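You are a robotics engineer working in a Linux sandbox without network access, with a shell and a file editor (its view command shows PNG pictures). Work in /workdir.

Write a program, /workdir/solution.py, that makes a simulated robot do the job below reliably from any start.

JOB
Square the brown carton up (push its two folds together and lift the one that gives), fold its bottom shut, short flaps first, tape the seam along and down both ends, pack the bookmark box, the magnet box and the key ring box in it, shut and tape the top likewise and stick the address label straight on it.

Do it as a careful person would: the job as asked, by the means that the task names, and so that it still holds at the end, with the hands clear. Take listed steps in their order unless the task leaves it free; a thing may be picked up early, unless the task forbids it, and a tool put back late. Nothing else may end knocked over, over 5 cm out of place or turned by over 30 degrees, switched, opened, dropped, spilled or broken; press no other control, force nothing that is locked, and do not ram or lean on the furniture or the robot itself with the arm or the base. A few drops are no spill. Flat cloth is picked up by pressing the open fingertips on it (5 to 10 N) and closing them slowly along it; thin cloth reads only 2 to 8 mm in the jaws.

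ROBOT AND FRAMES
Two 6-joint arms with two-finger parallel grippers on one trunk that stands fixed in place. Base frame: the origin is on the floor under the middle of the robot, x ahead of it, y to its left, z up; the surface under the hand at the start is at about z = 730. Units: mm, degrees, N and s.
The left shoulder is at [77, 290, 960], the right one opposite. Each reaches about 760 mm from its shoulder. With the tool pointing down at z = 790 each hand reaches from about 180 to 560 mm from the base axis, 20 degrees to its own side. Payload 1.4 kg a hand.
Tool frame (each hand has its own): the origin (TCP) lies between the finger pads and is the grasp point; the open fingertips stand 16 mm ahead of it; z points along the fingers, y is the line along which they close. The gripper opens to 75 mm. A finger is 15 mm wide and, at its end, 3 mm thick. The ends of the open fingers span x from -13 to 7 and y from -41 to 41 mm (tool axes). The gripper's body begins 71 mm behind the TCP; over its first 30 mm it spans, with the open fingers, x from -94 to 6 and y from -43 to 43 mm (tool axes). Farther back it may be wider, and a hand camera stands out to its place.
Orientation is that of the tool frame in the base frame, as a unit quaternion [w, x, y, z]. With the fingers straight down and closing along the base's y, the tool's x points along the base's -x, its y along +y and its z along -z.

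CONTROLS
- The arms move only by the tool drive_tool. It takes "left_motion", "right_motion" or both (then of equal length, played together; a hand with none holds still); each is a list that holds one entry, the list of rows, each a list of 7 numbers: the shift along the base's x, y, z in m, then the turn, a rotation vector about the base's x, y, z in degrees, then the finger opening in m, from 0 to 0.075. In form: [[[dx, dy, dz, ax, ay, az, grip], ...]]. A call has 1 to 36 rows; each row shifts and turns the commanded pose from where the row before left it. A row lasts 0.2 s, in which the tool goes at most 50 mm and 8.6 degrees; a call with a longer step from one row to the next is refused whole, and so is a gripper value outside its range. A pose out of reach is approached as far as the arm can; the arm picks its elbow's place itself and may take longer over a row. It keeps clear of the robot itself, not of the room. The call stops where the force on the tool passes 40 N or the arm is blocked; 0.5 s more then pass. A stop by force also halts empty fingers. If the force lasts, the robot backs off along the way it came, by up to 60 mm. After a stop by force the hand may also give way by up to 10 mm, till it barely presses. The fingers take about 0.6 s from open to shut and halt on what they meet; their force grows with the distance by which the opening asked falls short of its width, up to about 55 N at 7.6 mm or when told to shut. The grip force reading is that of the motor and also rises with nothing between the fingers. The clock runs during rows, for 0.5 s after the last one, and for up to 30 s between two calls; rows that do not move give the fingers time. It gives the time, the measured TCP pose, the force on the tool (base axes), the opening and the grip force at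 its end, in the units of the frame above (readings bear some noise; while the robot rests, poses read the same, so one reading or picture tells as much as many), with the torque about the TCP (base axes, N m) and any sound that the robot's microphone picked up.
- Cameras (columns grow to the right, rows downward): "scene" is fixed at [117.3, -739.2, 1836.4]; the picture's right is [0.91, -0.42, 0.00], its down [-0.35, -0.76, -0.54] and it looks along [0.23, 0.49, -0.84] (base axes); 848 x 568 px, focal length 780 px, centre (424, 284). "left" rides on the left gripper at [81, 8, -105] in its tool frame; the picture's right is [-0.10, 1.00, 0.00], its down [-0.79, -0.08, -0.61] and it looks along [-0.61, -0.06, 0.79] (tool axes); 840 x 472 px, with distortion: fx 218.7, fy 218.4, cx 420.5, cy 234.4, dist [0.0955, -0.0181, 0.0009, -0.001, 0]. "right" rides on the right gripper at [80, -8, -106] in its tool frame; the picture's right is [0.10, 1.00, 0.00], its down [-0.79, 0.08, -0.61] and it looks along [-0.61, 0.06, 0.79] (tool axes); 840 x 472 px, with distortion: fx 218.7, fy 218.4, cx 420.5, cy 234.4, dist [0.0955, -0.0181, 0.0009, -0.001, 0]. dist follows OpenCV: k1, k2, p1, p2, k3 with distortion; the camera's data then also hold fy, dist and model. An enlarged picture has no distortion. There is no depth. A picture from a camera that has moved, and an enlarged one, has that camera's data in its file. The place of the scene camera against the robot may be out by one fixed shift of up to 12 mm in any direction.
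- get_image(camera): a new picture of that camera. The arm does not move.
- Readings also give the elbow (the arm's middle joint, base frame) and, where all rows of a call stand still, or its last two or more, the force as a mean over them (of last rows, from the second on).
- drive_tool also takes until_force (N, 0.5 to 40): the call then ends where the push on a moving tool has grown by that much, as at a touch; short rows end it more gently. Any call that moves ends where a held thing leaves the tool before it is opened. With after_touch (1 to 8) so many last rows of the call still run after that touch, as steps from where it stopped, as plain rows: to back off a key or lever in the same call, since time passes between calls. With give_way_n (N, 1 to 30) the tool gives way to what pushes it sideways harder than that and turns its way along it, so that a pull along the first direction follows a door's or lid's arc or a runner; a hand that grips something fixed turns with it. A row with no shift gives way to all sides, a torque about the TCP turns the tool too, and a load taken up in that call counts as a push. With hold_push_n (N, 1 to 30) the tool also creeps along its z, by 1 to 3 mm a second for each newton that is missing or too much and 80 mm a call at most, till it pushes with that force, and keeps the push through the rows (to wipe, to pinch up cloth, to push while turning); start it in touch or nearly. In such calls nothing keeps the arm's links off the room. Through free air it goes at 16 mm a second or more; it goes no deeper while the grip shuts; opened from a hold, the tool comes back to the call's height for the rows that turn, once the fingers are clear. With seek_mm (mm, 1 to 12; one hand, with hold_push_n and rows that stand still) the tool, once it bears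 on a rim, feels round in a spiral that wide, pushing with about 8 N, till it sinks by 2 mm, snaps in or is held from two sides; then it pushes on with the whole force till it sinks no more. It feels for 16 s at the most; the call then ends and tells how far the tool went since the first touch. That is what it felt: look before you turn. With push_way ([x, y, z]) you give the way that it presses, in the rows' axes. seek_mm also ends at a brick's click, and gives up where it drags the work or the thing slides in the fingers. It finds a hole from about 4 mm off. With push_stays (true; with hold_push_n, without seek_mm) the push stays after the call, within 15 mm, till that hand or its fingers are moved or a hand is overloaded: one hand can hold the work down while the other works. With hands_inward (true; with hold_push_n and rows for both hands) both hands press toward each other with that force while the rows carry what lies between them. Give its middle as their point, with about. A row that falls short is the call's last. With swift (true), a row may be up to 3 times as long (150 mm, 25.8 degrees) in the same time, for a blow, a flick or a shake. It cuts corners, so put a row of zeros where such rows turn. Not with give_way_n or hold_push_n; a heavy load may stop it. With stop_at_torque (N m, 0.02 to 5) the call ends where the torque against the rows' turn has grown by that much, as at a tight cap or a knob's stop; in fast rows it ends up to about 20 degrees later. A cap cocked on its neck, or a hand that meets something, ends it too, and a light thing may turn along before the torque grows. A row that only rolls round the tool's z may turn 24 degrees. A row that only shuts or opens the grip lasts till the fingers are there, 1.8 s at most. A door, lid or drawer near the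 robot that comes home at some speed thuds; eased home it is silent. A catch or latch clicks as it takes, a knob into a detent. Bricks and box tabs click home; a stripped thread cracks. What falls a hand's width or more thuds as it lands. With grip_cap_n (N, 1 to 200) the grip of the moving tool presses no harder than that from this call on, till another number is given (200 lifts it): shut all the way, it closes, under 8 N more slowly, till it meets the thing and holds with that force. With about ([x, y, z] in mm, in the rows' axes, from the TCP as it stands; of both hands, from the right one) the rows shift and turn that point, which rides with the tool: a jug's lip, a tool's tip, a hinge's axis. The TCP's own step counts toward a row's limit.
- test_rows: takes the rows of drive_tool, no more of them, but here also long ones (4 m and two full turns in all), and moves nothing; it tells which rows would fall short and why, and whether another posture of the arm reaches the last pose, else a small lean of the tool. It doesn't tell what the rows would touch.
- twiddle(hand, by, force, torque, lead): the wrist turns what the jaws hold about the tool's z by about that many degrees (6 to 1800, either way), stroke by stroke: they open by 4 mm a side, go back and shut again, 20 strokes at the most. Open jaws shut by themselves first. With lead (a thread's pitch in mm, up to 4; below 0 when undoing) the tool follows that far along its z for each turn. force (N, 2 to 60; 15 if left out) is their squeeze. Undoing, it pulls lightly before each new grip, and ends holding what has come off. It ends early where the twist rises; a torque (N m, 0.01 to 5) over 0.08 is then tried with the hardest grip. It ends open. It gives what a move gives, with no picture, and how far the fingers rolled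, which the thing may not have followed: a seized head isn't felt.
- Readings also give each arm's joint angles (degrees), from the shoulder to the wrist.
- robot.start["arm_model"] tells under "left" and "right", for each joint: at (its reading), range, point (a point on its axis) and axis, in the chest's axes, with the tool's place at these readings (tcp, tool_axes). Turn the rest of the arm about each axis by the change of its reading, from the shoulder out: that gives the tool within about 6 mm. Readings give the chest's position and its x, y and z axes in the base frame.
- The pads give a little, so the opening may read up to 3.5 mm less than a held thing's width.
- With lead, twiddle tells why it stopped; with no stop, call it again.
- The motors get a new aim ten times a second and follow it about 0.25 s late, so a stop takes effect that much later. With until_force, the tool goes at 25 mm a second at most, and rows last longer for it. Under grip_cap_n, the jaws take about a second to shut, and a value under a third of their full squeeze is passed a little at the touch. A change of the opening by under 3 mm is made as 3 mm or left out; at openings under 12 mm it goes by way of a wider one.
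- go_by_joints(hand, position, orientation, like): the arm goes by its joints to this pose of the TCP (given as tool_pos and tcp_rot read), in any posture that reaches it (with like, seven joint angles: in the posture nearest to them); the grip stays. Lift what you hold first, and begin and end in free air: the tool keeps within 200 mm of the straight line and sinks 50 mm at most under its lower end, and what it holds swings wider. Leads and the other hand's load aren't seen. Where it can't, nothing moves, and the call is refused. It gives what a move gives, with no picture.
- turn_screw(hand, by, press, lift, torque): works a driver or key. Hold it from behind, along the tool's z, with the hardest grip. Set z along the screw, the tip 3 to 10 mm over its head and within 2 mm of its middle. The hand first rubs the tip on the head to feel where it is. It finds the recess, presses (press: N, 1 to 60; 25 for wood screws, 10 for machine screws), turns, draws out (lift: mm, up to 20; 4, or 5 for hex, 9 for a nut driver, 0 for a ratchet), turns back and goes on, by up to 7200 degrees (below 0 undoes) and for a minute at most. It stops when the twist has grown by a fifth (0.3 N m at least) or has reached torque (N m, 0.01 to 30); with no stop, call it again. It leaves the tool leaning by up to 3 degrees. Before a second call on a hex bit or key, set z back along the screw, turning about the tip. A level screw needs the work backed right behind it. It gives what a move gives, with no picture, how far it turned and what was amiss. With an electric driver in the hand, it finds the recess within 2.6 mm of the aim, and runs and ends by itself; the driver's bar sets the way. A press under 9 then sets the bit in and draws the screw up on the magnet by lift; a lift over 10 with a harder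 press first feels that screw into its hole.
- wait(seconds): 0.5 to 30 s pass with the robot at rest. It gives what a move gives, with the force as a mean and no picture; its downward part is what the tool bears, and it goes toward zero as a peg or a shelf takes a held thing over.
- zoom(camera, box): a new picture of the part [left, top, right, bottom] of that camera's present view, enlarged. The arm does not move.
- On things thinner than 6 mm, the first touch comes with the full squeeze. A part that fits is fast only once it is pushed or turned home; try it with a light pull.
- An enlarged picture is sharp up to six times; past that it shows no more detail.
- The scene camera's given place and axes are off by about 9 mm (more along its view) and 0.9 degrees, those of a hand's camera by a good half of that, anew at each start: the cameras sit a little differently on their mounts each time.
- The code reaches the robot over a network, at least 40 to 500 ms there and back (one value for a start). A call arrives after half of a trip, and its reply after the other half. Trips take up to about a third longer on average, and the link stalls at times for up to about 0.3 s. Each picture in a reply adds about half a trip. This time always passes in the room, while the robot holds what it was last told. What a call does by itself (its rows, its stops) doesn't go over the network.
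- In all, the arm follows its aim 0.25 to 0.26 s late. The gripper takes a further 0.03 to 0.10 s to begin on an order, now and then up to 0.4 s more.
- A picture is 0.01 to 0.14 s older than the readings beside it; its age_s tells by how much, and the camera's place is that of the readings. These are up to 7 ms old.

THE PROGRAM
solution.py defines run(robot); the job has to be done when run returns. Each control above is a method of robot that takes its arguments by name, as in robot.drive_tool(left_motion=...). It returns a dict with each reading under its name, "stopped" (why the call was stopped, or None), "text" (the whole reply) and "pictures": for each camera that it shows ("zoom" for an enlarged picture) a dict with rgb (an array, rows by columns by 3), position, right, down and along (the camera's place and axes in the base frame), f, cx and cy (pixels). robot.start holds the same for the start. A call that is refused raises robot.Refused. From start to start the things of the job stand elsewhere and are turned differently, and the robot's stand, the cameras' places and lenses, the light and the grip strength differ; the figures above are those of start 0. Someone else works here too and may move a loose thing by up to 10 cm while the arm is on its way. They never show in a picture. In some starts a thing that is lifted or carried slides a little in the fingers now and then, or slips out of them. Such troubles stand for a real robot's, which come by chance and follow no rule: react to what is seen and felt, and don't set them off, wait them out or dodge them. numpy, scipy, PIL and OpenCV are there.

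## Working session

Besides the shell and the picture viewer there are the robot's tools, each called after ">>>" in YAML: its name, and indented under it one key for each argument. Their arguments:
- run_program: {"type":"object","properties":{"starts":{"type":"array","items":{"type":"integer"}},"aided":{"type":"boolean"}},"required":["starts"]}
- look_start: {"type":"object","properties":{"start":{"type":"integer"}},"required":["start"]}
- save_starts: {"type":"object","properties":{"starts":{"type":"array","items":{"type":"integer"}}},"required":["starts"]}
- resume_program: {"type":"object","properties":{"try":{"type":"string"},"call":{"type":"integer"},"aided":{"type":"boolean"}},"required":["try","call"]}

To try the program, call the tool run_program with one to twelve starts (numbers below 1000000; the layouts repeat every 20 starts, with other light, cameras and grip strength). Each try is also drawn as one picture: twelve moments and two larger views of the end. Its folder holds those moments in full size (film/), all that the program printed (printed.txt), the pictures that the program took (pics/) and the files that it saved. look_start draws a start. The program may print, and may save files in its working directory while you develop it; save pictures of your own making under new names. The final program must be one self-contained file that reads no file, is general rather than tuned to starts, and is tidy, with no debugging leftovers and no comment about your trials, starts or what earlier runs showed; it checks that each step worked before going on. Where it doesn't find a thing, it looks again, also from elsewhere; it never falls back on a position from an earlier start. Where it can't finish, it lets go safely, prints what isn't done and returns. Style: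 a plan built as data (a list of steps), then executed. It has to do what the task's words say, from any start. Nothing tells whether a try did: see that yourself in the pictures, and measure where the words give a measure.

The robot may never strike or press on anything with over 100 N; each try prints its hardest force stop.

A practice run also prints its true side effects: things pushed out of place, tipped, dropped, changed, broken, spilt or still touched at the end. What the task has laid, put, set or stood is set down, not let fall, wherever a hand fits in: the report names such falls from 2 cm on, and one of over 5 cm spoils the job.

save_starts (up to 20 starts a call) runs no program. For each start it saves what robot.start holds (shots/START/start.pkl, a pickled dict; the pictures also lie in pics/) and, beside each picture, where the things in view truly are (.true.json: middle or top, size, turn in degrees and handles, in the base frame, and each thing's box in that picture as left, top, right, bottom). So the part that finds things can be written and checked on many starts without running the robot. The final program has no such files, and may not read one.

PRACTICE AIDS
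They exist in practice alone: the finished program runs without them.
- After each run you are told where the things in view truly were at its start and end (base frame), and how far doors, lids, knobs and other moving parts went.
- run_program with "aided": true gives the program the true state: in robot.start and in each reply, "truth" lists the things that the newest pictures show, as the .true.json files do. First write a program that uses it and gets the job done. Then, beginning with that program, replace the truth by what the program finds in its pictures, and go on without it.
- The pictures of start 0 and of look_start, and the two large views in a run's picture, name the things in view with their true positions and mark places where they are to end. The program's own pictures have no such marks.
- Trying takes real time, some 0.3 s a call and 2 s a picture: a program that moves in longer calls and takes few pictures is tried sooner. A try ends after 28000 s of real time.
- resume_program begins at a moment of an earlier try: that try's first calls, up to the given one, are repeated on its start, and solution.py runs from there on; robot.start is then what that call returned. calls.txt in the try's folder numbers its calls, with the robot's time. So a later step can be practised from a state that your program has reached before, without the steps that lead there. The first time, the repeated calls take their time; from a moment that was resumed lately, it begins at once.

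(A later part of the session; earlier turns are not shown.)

View /workdir/w/b.png

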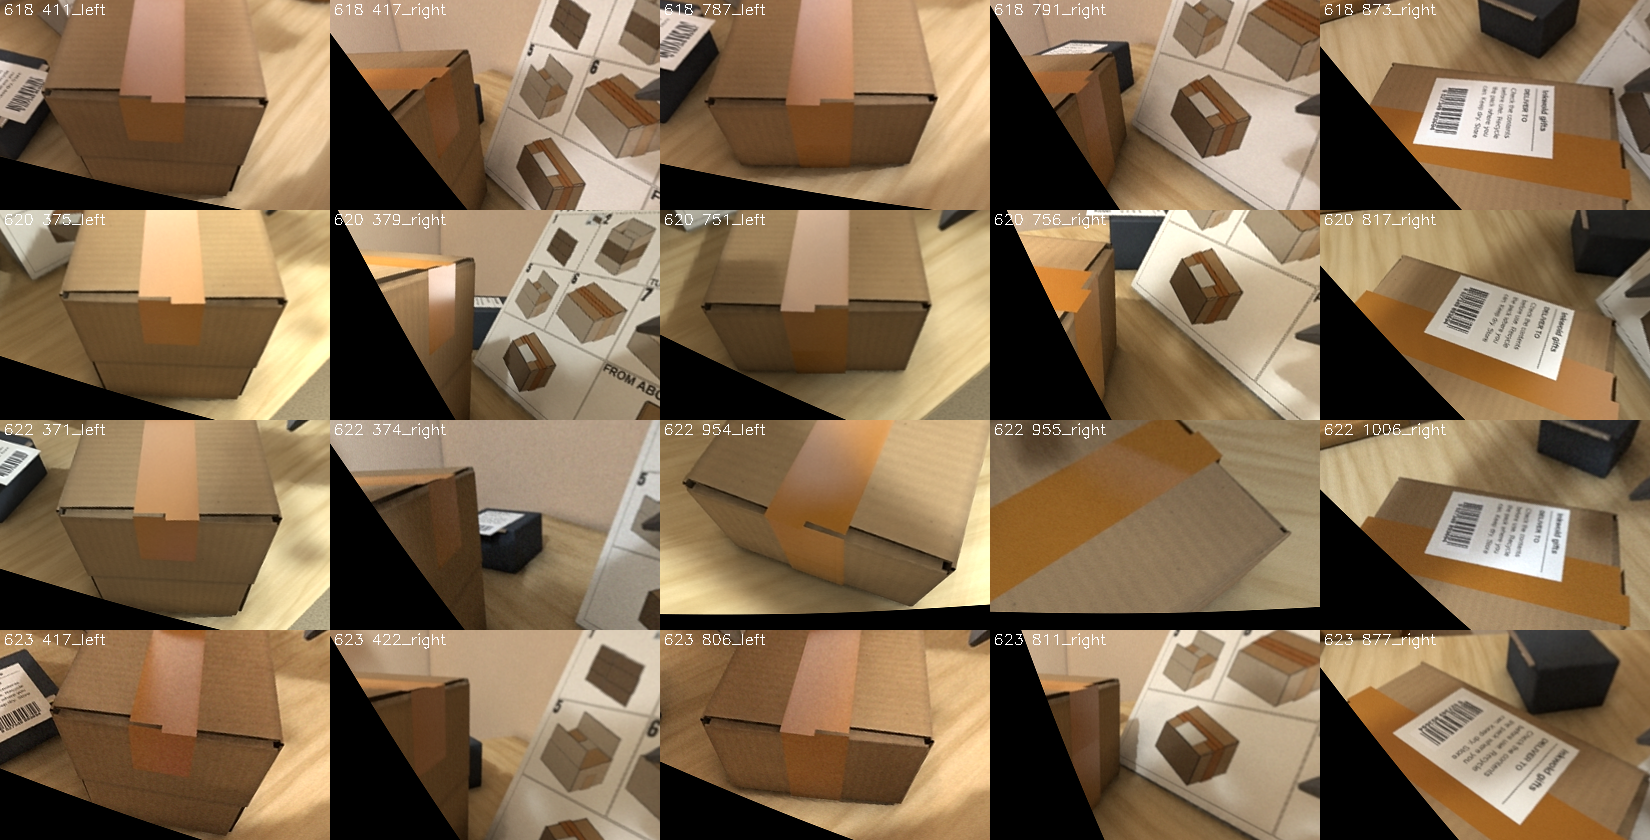

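View /workdir/w/c.png

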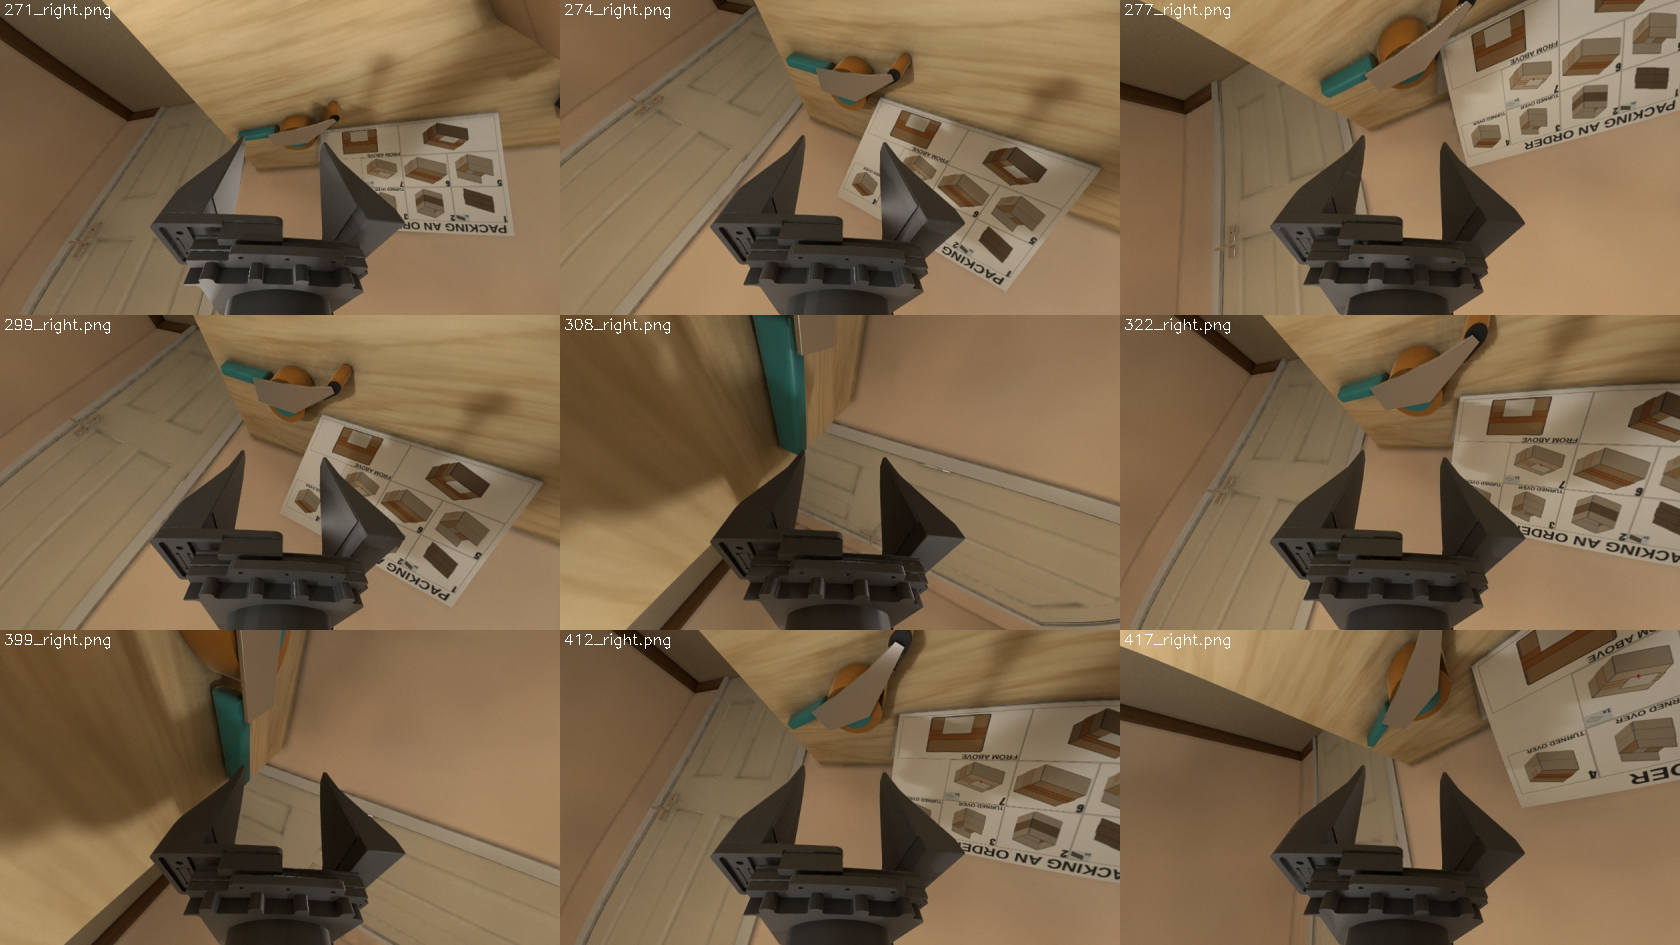

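View /workdir/w/a.png

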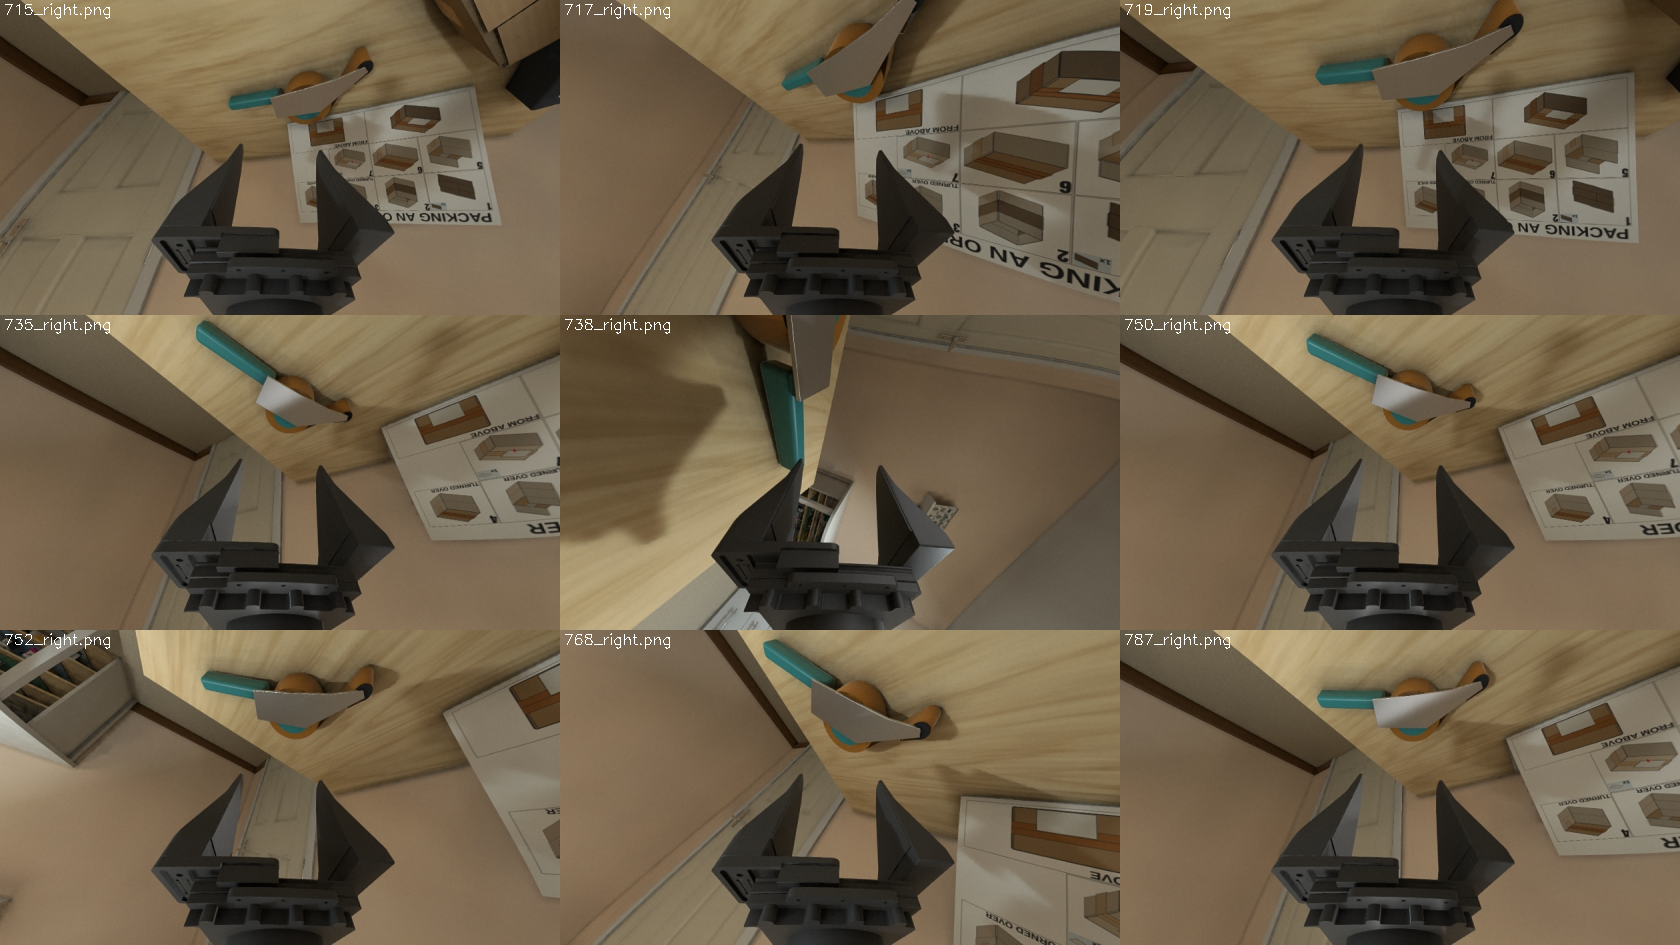

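```bash
cd /workdir/dev; sed -n 205,250p ../fin/e_find.py; grep -n "def worth" -A4 ../fin/*.py; grep -n "^class View" -A32 ../fin/c_sight.py; cat off.py; python3 pv.py 122_start622 928 931 938; cat ../runs/122_start619/pics/274_right.json
```

```text
    points, likeness = thing.swatch(), []
    for view in views:
        colours, valid = view.sample(view.colours(), points)
        valid &= ~hidden(view.centre, points.reshape(-1, 3), others).reshape(valid.shape)
        likeness += list(coloured(hue)(colours[valid] - tints[view.hand]))
    return len(likeness) > 5 and np.mean(likeness) < 0.13


def find_fallen_box(box, views, others):
    """Looks round a poor fit for the box on its side, on top of something, or propped against it."""
    fits = []
    for width, height in itertools.permutations(box.size[1:]):
        flat = Box(at_height(box.centre, box.floor + height / 2), rz(box.yaw), (box.size[0], width, height))
        fits.append(locate(flat, views, others, {"x": 21, "y": 21, "yaw": 18}))
        for rise, pitch, roll in ((12, 0, 0), (28, 0, 0), (20, 17, 0), (20, -17, 0), (12, 0, 30), (12, 0, -30)):
            guess = flat.varied("z", rise).varied("pitch", pitch).varied("roll", roll)
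            fit = locate(guess, views, others, {"x": 28, "y": 28, "yaw": 18}, ("z", "pitch", "roll"))
            if fit.thing.floor > flat.floor + 6:
                fits.append(fit._replace(match=fit.match - 0.04))
    return max(fits, key=worth)


def find_gun(views, tints, others):
    """Looks for the gun on either of its sides, and standing on the rim of its roll."""
    def fitted(gun, reach, turn):
        fit = locate(gun, views, others, {"x": reach, "y": reach, "yaw": turn})
        return fit._replace(match=0) if lacks_colour(fit.thing, TEAL, views, tints, others) else fit

    fits = []
    for over, side, height in ((FACE_UP, 1, 50), (FACE_DOWN, -1, 42)):
        hub = GUN_HUB[0], side * GUN_HUB[1]
        shapes = [(circle(*hub, 50, 0), -1), (circle(*hub, 36, 0), 1), (rectangle(-88, -17 * side, 64, 13, 0), 1)]
        shapes += [(loop(*(vec(x, -y, 0) for x, y in GUN_PLATE)), -0.5)] * (over == FACE_DOWN)
        cover, place, yaw = next(colour_peaks(views, tints, TABLE_Z + height, coloured(TEAL), shapes, range(-180, 180, 5)))
        gun = resting_gun(place, yaw, over)
        fits.append(fitted(gun, 21, 18) if cover > 0.08 else Fit(gun, 0, 0))
    if max(fit.match for fit in fits) < 0.7:
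        fits += [fitted(resting_gun(fit.thing.centre, fit.thing.yaw, ON_RIM), 49, 36) for fit in fits if fit.seen]
    return max(fits, key=worth)


def find_feeder(views, tints, others, near=None):
    shapes = [(rectangle(25, 0, 59, 60, 0), -1.5), (rectangle(0, 0, *LABEL_HALF, 0), 1)]
    cover, place, yaw = next(colour_peaks(views, tints, TABLE_Z + 75, white_on_dark, shapes, range(-80, 81, 5), near))
    feeder = Feeder(place, rz(yaw))
    return locate(feeder, views, others, NEARBY) if cover > 0.2 else Fit(feeder, 0, 0)
../fin/e_find.py:119:def worth(fit):
../fin/e_find.py-120-    return (fit.match - 0.3) * fit.seen if fit.seen else -math.inf
../fin/e_find.py-121-
../fin/e_find.py-122-
../fin/e_find.py-123-def locate(thing, views, others, spans, free=()):
16:class View:
17-    """A hand camera's picture, with the arms as they stood."""
18-
19-    def __init__(self, rig, hand):
20-        picture = rig.robot.get_image(camera=hand)["pictures"][hand]
21-        self.hand, self.rgb = hand, picture["rgb"]
22-        self.focal, self.middle = vec(picture["f"], picture["fy"]), vec(picture["cx"], picture["cy"])
23-        self.distortion = vec(*picture["dist"])
24-        self.stance = {h: (rig[h].loaded_joints(), rig[h].gap()) for h in HANDS}
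25-        self.place(rig)
26-
27-    def place(self, rig):
28-        """Works out where the camera was, and how far each of its rays gets before it meets an arm."""
29-        self.centre, self.rotation = rig[self.hand].model.camera(self.stance[self.hand][0])
30-        bulk = np.vstack([balls(h, rig[h].model.links(q + rig[h].model.error(q)), gap) for h, (q, gap) in self.stance.items()])
31-        local, radius = (bulk[:, :3] - self.centre) @ self.rotation, bulk[:, 3]
32-        distance = np.linalg.norm(local, axis=1)
33-        keep = (distance > 2.6 * radius) & (distance > 60)
34-        local, radius, distance = local[keep], radius[keep] + 4, distance[keep]
35-        height, width = self.rgb.shape[:2]
36-        grid = np.stack(np.meshgrid(np.arange(2, width, 4), np.arange(2, height, 4)), -1)
37-        hit = self.rays(grid).astype("f4") @ unit(local).T.astype("f4") > np.sqrt(1 - (radius / distance) ** 2)
38-        order = np.argsort(distance)
39-        self.free_range = np.where(hit.any(-1), distance[order][hit[..., order].argmax(-1)], np.inf)
40-
41-    def colours(self):
42-        """Logarithms of brightness, of red over green and of green over blue."""
43-        red, green, blue = cv2.split(np.log(self.rgb.astype("f4") + 8))
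44-        return cv2.merge([cv2.GaussianBlur(layer, (0, 0), blur)
45-                          for layer, blur in (((red + green + blue) / 3, 0.9), (red - green, 1.4), (green - blue, 1.4))])
46-
47-    @cached_property
48-    def slopes(self):
"""offline access to the final modules and to recorded runs"""
import sys,os,glob,types,json,pickle
os.makedirs('/tmp/off',exist_ok=True); os.chdir('/tmp/off')
_src=''.join(open(f).read() for f in sorted(glob.glob('/workdir/fin/[a-z]_*.py')))+open('/workdir/dev/hook.py').read()
mod=types.ModuleType('solution'); sys.modules['solution']=mod; exec(compile(_src,'/tmp/off/solution.py','exec'),mod.__dict__); open('/tmp/off/solution.py','w').write(_src)
globals().update({k:v for k,v in mod.__dict__.items() if not k.startswith('__')})
mod.Fixed=namedtuple('Fixed','solids'); mod.SPY[:]=[None]; mod._log=sys.stdout
def rundir(r): return sorted(glob.glob(f'/workdir/runs/{r}' if '_' in r else f'/workdir/runs/{r}*'))[0] if r else sorted(glob.glob('/workdir/runs/*'),key=os.path.getmtime)[-1]
def obj(r,name): return undump(open(glob.glob(f'{rundir(r)}/{name}*')[0],'rb').read())
def metas(r):
    f=open(rundir(r)+'/views.pkl','rb'); o=[]
    while True:
        try: o.append(pickle.load(f))
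        except EOFError: return o
def views_of(r,rig=None,pick=None):
    fs=[f for f in sorted(glob.glob(rundir(r)+'/pics/*.png'),key=lambda f:int(os.path.basename(f).split('_')[0])) if not os.path.basename(f).startswith('000')]
    M=metas(r); o=[]; fs=fs[len(fs)-M[-1]['number']:] if len(fs)>M[-1]['number'] and False else fs
    for k,m in enumerate(M):
        if pick is not None and k not in pick and k-len(M) not in pick: continue
        v=View.__new__(View); v.__dict__.update(m); v.file=fs[m['number']-1]; assert v.hand in v.file,(v.file,v.hand); v.rgb=cv2.imread(v.file)[...,::-1].copy()
        if rig: v.place(rig)
        o.append(v)
    return o
def save(im,n='a'): cv2.imwrite(f'/workdir/w/{n}.png',np.ascontiguousarray(im[...,::-1]))
def tile(ims,cols):
    ims=list(ims)+[np.zeros_like(ims[0])]*(-len(ims)%cols); return np.vstack([np.hstack(ims[i:i+cols]) for i in range(0,len(ims),cols)])
def true_things(s):
    T={}
    for f in glob.glob(f'/workdir/shots/{s%20}/pics/*.true.json'):
        for t in json.load(open(f))['things']: T[t['name']]=t
    return T

def shots(run,pics):
    """the views with these picture numbers, placed"""
    job=undump(open(sorted(glob.glob(rundir(run)+'/state*'))[0],'rb').read())
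    return views_of(run,job.rig,[k for k,m in enumerate(metas(run)) if m['number'] in pics])
def drawn(v,things,col=(255,0,0),im=None):
    im=v.rgb.copy() if im is None else im
    for t in things:
        for a,b in t.edges():
            P=np.linspace(t.at(*a),t.at(*b),8); px=v.pixels(P)
            if (((P-v.centre)@v.rotation)[:,2]>5).all(): cv2.polylines(im,[np.round(px*8).astype('i4')],False,col,1,cv2.LINE_AA,3)
    return im
{"position": [454.1, -313.0, 1037.5], "right": [0.0805, 0.8698, -0.4869], "down": [0.431, 0.41, 0.8039], "along": [0.8987, -0.2746, -0.3418], "f": 218.7, "cx": 420.5, "cy": 234.4, "fy": 218.4, "dist": [0.0955, -0.0181, 0.0009, -0.001, 0], "model": "radial", "age_s": 0.022}
```

View /workdir/w/a.png

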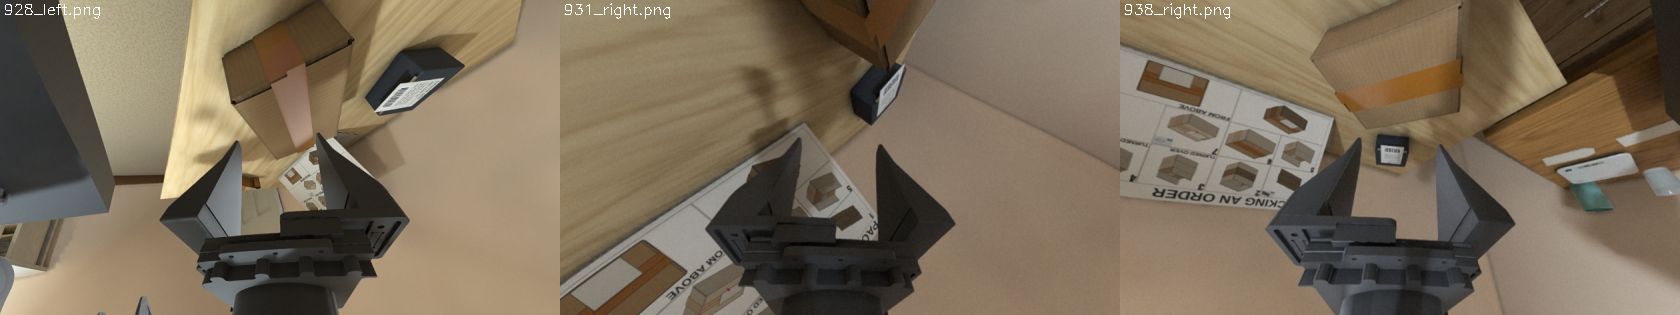

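```bash
cd /workdir/dev; cp -r ../fin ../w/fin_122; python3 - <<'EOF'
from ed import sub
sub('g','''    """The grasps for which the handle is far enough above the table."""
    return [grasp for grasp in GUN_GRASPS if gun.at(grasp.along, -17, 0)[2] > TABLE_Z + 25]
''','''    """The grasps for which the handle is far enough above the table. Face down, it leaves no room for a finger under it."""
    return [grasp for grasp in GUN_GRASPS
            if gun.at(grasp.along, -17, 0)[2] > TABLE_Z + 25 and (gun.over != FACE_DOWN or abs(grasp.lean) < FLAT_LEAN)]
''')
sub('g','''    gun = job.things[GUN]
    for over, stage, turn in itertools.product(dict.fromkeys((FACE_UP, gun.over)), between(gun, ready, 3)[::-1],
                                               both_ways(30, 6)[:-1]):
''','''    gun = job.things[GUN]
    overs = {FACE_UP: [FACE_UP], ON_RIM: [FACE_UP, ON_RIM], FACE_DOWN: [ON_RIM]}[gun.over]
    for over, stage, turn in itertools.product(overs, between(gun, ready, 3)[::-1], both_ways(30, 6)[:-1]):
''')
sub('g','    for _ in range(5):\n        if job.gun_home','    for _ in range(7):\n        if job.gun_home')
sub('z','TRIES = 8','TRIES = 12')
EOF
./bld final; cat > q15.py <<'EOF'
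from dry3 import *
mod._log=open(os.devnull,'w'); mod.print=lambda *a: o.append(a[0][-32:]); mod.TRIES=4
import time
_sd=mod.set_down
def sd(job,hand,t): o.append(f'[{t.centre[0]:.0f},{t.centre[1]:.0f},{t.yaw:.0f},{t.over}]'); _sd(job,hand,t)
mod.set_down=sd
r=sys.argv[1]; rng=np.random.default_rng(int(sys.argv[2])); n=0
while n<int(sys.argv[3]):
    job=upgrade(obj(r,'state19')); m=job.rig.robot=Mock(job)
    x,y,yaw,over=rng.uniform(350,700),rng.uniform(-680,-380),rng.uniform(-180,180) if n%2 else rng.uniform(0,140),180
    g=resting_gun(vec(x,y,0),yaw,over); job.things[GUN]=g
    if job.space(g,GUN,overhang=40)<-3: continue
    n+=1; t=time.time(); o=[]
    ok=mod._attempt(job,PLAN[2])
    print(round(x),round(y),round(yaw),over,ok,*o,f'{m.calls}c {time.time()-t:.0f}s',flush=True)
EOF
(timeout 100 python3 q15.py 119_start602 1 8 > /tmp/o1 2>&1 &  timeout 100 python3 q15.py 115_start545 2 8 > /tmp/o2 2>&1; wait); cat /tmp/o1 /tmp/o2 | cut -c1-220
cat > p_gun.py <<'EOF'

def gun_trials(job):
    global free_places
    for far, yaw in ((0, 100), (1, 70)):
        log('--- scenario', far, yaw)
        try:
            for want in (range(-180, 180, 20), [yaw + t for t in both_ways(20, 8)]):
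                ts = [resting_gun(vec(x, y, 0), t, 180) for t in want for x, y in ((440, -590), (440, -630), (400, -600), (380, -640))]
                shift_gun(job, [t for t in ts if job.space(t, GUN, overhang=50) > 12])
            g = job.things[GUN]; keep = free_places
            ps = [g.placed(g.centre + (x, y, 0), g.yaw) for x in (240, 200, 170, 140, 110, 80) for y in (0, -30, 30, -60)]
            free_places = lambda job, name, room: (p for p in ps if all(job.space(s, GUN, overhang=60) > 8 for s in between(g, p, 8)))
            try:
                if far: slide_free(job, [GUN])
            finally: free_places = keep
        except Trouble as e:
            log('SETUP TROUBLE', e); free_hands(job)
        log('--- recover')
        log('--- result', _attempt(job, PLAN[2]))
PLAN[3] = Step('gun trials', gun_trials)
PLAN[1] = Step('skip', lambda job: None)
EOF
./bld stop=3 tries=4 p_gun.py
```

```text
529 -395 20 180 False [440,-610,35,180] is no room to move the tape gun. is no room to move the tape gun. [440,-610,35,180] is no room to move the tape gun. is no room to move the tape gun. 53c 32s
360 -454 14 180 False [440,-610,35,180] is no room to move the tape gun. is no room to move the tape gun. [440,-610,35,180] is no room to move the tape gun. is no room to move the tape gun. 53c 31s
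465 -443 42 180 False [440,-610,35,180] is no room to move the tape gun. is no room to move the tape gun. [440,-610,35,180] is no room to move the tape gun. is no room to move the tape gun. 53c 32s
442 -590 114 180 False [360,-650,35,180] is no room to move the tape gun. is no room to move the tape gun. [360,-650,35,180] is no room to move the tape gun. is no room to move the tape gun. 53c 31s
382 -500 82 180 False [360,-650,35,180] is no room to move the tape gun. is no room to move the tape gun. [360,-650,35,180] is no room to move the tape gun. is no room to move the tape gun. 53c 31s
416 -663 38 180 False [360,-650,35,180] is no room to move the tape gun. is no room to move the tape gun. [360,-650,35,180] is no room to move the tape gun. is no room to move the tape gun. 53c 31s
```

```bash
cd /workdir/dev; cat > /tmp/t.py <<'EOF'
import sys; sys.path.insert(0,'/workdir/dev')
from dry3 import *
job=upgrade(obj('119_start602','state19')); m=job.rig.robot=Mock(job)
ready=resting_gun(vec(440,-610,0),35); down=resting_gun(vec(440,-610,0),35,180); job.things[GUN]=down
on=[ready.placed(ready.centre, ready.yaw + turn) for turn in both_ways(30, 2)]
for t in both_ways(30,6)[:-1]:
    p=resting_gun(ready.centre,35+t,-90); a,b=gun_move(job,down,[p]),gun_move(job,p,on)
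    print(35+t,round(job.space(p,GUN,overhang=70)),round(a[1],1),a[0] and tuple(a[0][1]),round(b[1],1),b[0] and tuple(b[0][1]))
EOF
python3 /tmp/t.py; grep -E "pick_gun|set_down|see tape|^---" ../runs/121_start608/log.txt | sed -n '/scenario -90/,/result/p' | cut -c1-110 | head -40
```

```text
35 135 -246.9 (-88, 40, 180, 0) 7.4 (-88, -25, 180, -68)
65 94 -259.4 (-110, -10, 0, -22) 12.0 (-66, 14, 0, -68)
5 139 -213.6 (-110, 26, 180, 0) 12.6 (-88, 2, 0, -68)
95 87 -254.0 (-66, -25, 180, 0) 13.2 (-66, -25, 180, -68)
-25 146 -18.6 (-66, 40, 0, 0) 12.0 (-66, 14, 0, -68)
125 105 -228.9 (-66, -25, 180, 0) -inf None
-55 170 10.8 (-88, 2, 0, -22) 2.5 (-66, 40, 0, -22)
155 124 9.5 (-66, -25, 180, -22) -inf None
-85 171 10.8 (-88, 2, 0, -22) 2.5 (-66, 40, 0, -22)
185 96 9.5 (-66, -25, 180, -22) -217.0 (-88, -25, 180, 22)
-115 159 4.6 (-110, -10, 0, -22) -208.6 (-88, 26, 180, 0)
215 109 10.8 (-88, 2, 0, -22) -211.3 (-110, -25, 180, 22)
--- scenario -90 110
  see tape p34 m0.87/936 [466,-590,759] y36 err[-8,-8,0] -0.2 
#110 pick_gun:2140/m R[403,-656,788] F[0,2,0] g60 
#111 pick_gun:2141/s R[402,-656,787] F[0,1,1] g60 
#112 pick_gun:2141/s R[404,-657,788] F[1,-1,0] g60 
#113 pick_gun:2142/m R[404,-656,745] F[0,0,0] g60 
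#114 pick_gun:2146/s R[403,-656,742] F[-1,0,0] g60 
#115 pick_gun:2147/g R[404,-657,742] F[1,-1,4] g22 
#119 set_down:1984/m R[352,-615,778] F[-1,0,-3] g22 
#120 set_down:1986/m R[355,-616,770] F[-1,0,-3] g22 
#121 set_down:1987/m R[355,-616,764] F[0,0,-2] g22 
#122 set_down:1990/g R[355,-616,764] F[-1,-1,1] g60 
#123 set_down:1991/m R[341,-574,832] F[0,0,-1] g60 
  see tape p35 m0.00/1044 [451,-606,778] y11 err[14,-53,-1] -7.6 REJECTED
  see tape p35 m0.73/990 [439,-557,778] y21 err[2,-4,-1] 1.9 REJECTED
  see tape p36 m0.38/2043 [449,-601,778] y7 err[12,-48,-1] -11.9 REJECTED
  see tape p36 m0.44/1881 [427,-548,759] y16 err[-10,5,-20] -3.0 REJECTED
  see tape p37 m0.00/2880 [449,-602,778] y8 err[12,-49,-1] -11.4 REJECTED
  see tape p37 m0.79/2646 [430,-557,778] y18 err[-7,-4,-1] -0.7 
  see tape p38 m0.85/639 [437,-551,778] y21 err[0,2,-1] 1.6 
#132 pick_gun:2140/m R[359,-581,794] F[-1,1,2] g60 
#133 pick_gun:2141/s R[360,-580,793] F[0,0,0] g60 
#134 pick_gun:2142/m R[361,-581,747] F[0,0,1] g60 
#135 pick_gun:2146/s R[360,-579,747] F[1,-1,0] g60 
#136 pick_gun:2146/s R[360,-580,747] F[1,0,-1] g60 
#137 pick_gun:2147/g R[360,-581,749] F[0,-1,0] g34 
#139 set_down:1984/m R[369,-633,767] F[-1,1,-4] g34 
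#140 set_down:1986/m R[375,-630,762] F[1,0,-2] g34 
#141 set_down:1987/m R[378,-629,758] F[0,-2,2] g34 
#142 set_down:1990/g R[372,-631,751] F[0,-2,0] g60 
#143 set_down:1991/m R[372,-631,828] F[0,0,-1] g60 
  see tape p39 m0.73/1170 [437,-595,778] y31 err[-5,-4,-1] 1.3 REJECTED
  see tape p39 m0.56/1116 [443,-592,759] y19 err[1,-1,-20] -11.0 REJECTED
  see tape p40 m0.78/2169 [435,-595,778] y28 err[-7,-4,-1] -1.6 
  see tape p41 m0.92/621 [441,-591,778] y31 err[-1,0,-1] 0.7 
#152 pick_gun:2140/m R[371,-632,793] F[0,-2,0] g60 
#153 pick_gun:2142/m R[372,-634,749] F[0,0,1] g60 
#154 pick_gun:2146/s R[371,-632,747] F[1,-2,-1] g60 
#155 pick_gun:2146/s R[371,-632,747] F[-1,2,-1] g60 
#156 pick_gun:2147/g R[370,-632,747] F[0,1,-1] g34 
```

```bash
cd /workdir/dev; cp ../w/fin_122/*.py ../fin/; python3 - <<'EOF'
from ed import sub
sub('g','''    """The grasps for which the handle is far enough above the table."""
    return [grasp for grasp in GUN_GRASPS if gun.at(grasp.along, -17, 0)[2] > TABLE_Z + 25]
''','''    """The grasps for which the handle is far enough above the table."""
    return [grasp for grasp in GUN_GRASPS
            if gun.at(grasp.along, -17, 0)[2] > TABLE_Z + 25 and (grasp.along > -70 or not skims(gun, grasp))]
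''')
sub('g','''def gun_grasps(gun):''','''def skims(gun, grasp):
    """Whether a finger has to slide along the table to get under the handle, whose end sinks when the gun lies face down."""
    return gun.over == FACE_DOWN and abs(grasp.lean) == FLAT_LEAN


def gun_grasps(gun):''')
sub('g','''    rig.move(near)
    rig.settle(RIGHT)
''','''    rig.move(near)
    rig.settle(RIGHT)
    if skims(job.things[GUN], grasp):
        aim = aim.up(rig.feel_down(RIGHT, 30).tcp[2] - aim.tcp[2]).pushing(-2 * UP)
''')
sub('z','TRIES = 8','TRIES = 12')
EOF
./bld stop=3 tries=4 p_gun.py
```

```text
(no output)
```

>>> run_program:
  starts: [616,619]
  aided: true

```text
start 616: the program ran to its end; ended at 754 s after 384 calls; force stops 0; side effects: none; picture: runs/123_start616/film.png
truly, at the start (base frame, mm): brown carton middle [382.0, -249.0, 732.0], turned -85.0 degrees; bookmark box middle [480.0, 97.0, 742.0], turned 80.0 degrees; brown carton inside top [337.0, -253.0, 813.0], turned -85.0 degrees; magnet box middle [557.0, -94.0, 746.0], turned -72.0 degrees; key ring box middle [381.0, -82.0, 744.0], turned -164.0 degrees; address label middle [592.0, 67.0, 805.0], turned -69.0 degrees; chipboard gift tag middle [290.0, 540.0, 761.0], turned -7.0 degrees; brown carton left bottom flap middle [292.0, -227.0, 738.0], turned to 0.0 degrees (shut 90.0, open 0.0); brown carton front bottom flap middle [291.0, -258.0, 732.0], turned to 0.0 degrees (shut 90.0, open 0.0); brown carton left wall middle [379.0, -219.0, 738.0], turned to 2.0 degrees (shut 90.0, open 0.0); kitchen scale tare button middle [315.0, 624.0, 779.0], slid to -0.0 (shut 0.0, open 2.0); brown carton left top flap middle [466.0, -211.0, 738.0], turned to 0.0 degrees (shut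 90.0, open 0.0); brown carton front top flap middle [473.0, -241.0, 732.0], turned to 0.0 degrees (shut 90.0, open 0.0); brown carton back bottom flap middle [306.0, -417.0, 741.0], turned to 0.0 degrees (shut 90.0, open 0.0); brown carton back wall middle [397.0, -408.0, 741.0], turned to 178.0 degrees (shut 90.0, open 0.0); brown carton back top flap middle [488.0, -400.0, 741.0], turned to 0.0 degrees (shut 90.0, open 0.0)
truly, at the end (base frame, mm): brown carton middle [364.0, -226.0, 732.0], turned -89.0 degrees; bookmark box middle [480.0, 97.0, 742.0], turned 80.0 degrees; brown carton inside top [319.0, -227.0, 813.0], turned -89.0 degrees; magnet box middle [557.0, -94.0, 746.0], turned -72.0 degrees; key ring box middle [381.0, -81.0, 744.0], turned -166.0 degrees; address label middle [592.0, 67.0, 805.0], turned -69.0 degrees; teal tape gun middle [449.0, -607.0, 759.0], turned 35.0 degrees; brown carton back wall middle [367.0, -386.0, 741.0], turned to 178.0 degrees (shut 90.0, open 0.0); brown carton back top flap middle [459.0, -384.0, 741.0], turned to 0.5 degrees (shut 90.0, open 0.0); brown carton back bottom flap middle [276.0, -388.0, 741.0], turned to 0.3 degrees (shut 90.0, open 0.0); brown carton front top flap middle [455.0, -224.0, 732.0], turned to -0.0 degrees (shut 90.0, open 0.0)
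truly, parts that move: brown carton left bottom flap turns from 90 (shut) to 0 (open) degrees: 0 at the start, 0 to 0.1 on the way, 0.1 at the end; brown carton front bottom flap turns from 90 (shut) to 0 (open) degrees: 0 at the start, 0 to 0.1 on the way, 0.1 at the end; brown carton left wall turns from 90 (shut) to 0 (open) degrees: 2 at the start, 2 to 2 on the way, 2 at the end; kitchen scale tare button slides from 0 (shut) to 2 (open) mm: -0 at the start, -0 to -0 on the way, -0 at the end; brown carton left top flap turns from 90 (shut) to 0 (open) degrees: 0 at the start, 0 to 0.2 on the way, 0.2 at the end; brown carton front top flap turns from 90 (shut) to 0 (open) degrees: 0 at the start, 0 to 0 on the way, -0 at the end; brown carton back bottom flap turns from 90 (shut) to 0 (open) degrees: 0 at the start, 0 to 0.4 on the way, 0.3 at the end; brown carton back wall turns from 90 (shut) to 0 (open) degrees: 178 at the start, 178 to 178 on the way, 178 at the end

start 619: the program ran to its end; ended at 895 s after 382 calls; force stops 0; side effects: none; picture: runs/123_start619/film.png
truly, at the start (base frame, mm): brown carton middle [528.0, -116.0, 732.0], turned -119.0 degrees; bookmark box middle [525.0, 237.0, 742.0], turned -41.0 degrees; brown carton inside top [489.0, -94.0, 813.0], turned -119.0 degrees; magnet box middle [525.0, 88.0, 746.0], turned -44.0 degrees; key ring box middle [384.0, 143.0, 744.0], turned 32.0 degrees; address label middle [690.0, 153.0, 805.0], turned -67.0 degrees; brown carton back bottom flap middle [370.0, -211.0, 741.0], turned to 0.0 degrees (shut 90.0, open 0.0); chipboard gift tag middle [390.0, 640.0, 761.0], turned -7.0 degrees; chipboard gift tag middle [220.0, 640.0, 761.0], turned 6.0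 degrees; brown carton front bottom flap middle [448.0, -71.0, 732.0], turned to 0.0 degrees (shut 90.0, open 0.0); brown carton back wall middle [449.0, -256.0, 741.0], turned to 178.0 degrees (shut 90.0, open 0.0); brown carton left bottom flap middle [466.0, -47.0, 738.0], turned to 0.0 degrees (shut 90.0, open 0.0); kitchen scale tare button middle [415.0, 724.0, 779.0], slid to -0.0 (shut 0.0, open 2.0); brown carton left wall middle [542.0, -90.0, 738.0], turned to 2.0 degrees (shut 90.0, open 0.0); brown carton back top flap middle [529.0, -300.0, 741.0], turned to 0.0 degrees (shut 90.0, open 0.0); brown carton front top flap middle [607.0, -161.0, 732.0], turned to 0.0 degrees (shut 90.0, open 0.0)
truly, at the end (base frame, mm): brown carton middle [528.0, -116.0, 732.0], turned -119.0 degrees; bookmark box middle [525.0, 237.0, 742.0], turned -41.0 degrees; brown carton inside top [489.0, -94.0, 813.0], turned -119.0 degrees; magnet box middle [525.0, 88.0, 746.0], turned -44.0 degrees; key ring box middle [384.0, 143.0, 744.0], turned 32.0 degrees; address label middle [690.0, 153.0, 805.0], turned -67.0 degrees; teal tape gun middle [473.0, -611.0, 757.0], turned 30.0 degrees; brown carton back top flap middle [529.0, -300.0, 741.0], turned to 0.0 degrees (shut 90.0, open 0.0); brown carton back wall middle [449.0, -256.0, 741.0], turned to 178.0 degrees (shut 90.0, open 0.0); chipboard gift tag middle [390.0, 640.0, 761.0], turned -7.0 degrees; brown carton back bottom flap middle [370.0, -211.0, 741.0], turned to 0.0 degrees (shut 90.0, open 0.0)
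truly, parts that move: brown carton back bottom flap turns from 90 (shut) to 0 (open) degrees: 0 at the start, 0 to 0 on the way, 0 at the end; brown carton front bottom flap turns from 90 (shut) to 0 (open) degrees: 0 at the start, 0 to 0 on the way, 0 at the end; brown carton back wall turns from 90 (shut) to 0 (open) degrees: 178 at the start, 178 to 178 on the way, 178 at the end; brown carton left bottom flap turns from 90 (shut) to 0 (open) degrees: 0 at the start, 0 to 0 on the way, 0 at the end; kitchen scale tare button slides from 0 (shut) to 2 (open) mm: -0 at the start, -0 to -0 on the way, -0 at the end; brown carton left wall turns from 90 (shut) to 0 (open) degrees: 2 at the start, 2 to 2 on the way, 2 at the end; brown carton back top flap turns from 90 (shut) to 0 (open) degrees: 0 at the start, 0 to 0 on the way, 0 at the end; brown carton front top flap turns from 90 (shut) to 0 (open) degrees: 0 at the start, 0 to 0 on the way, 0 at the end
```

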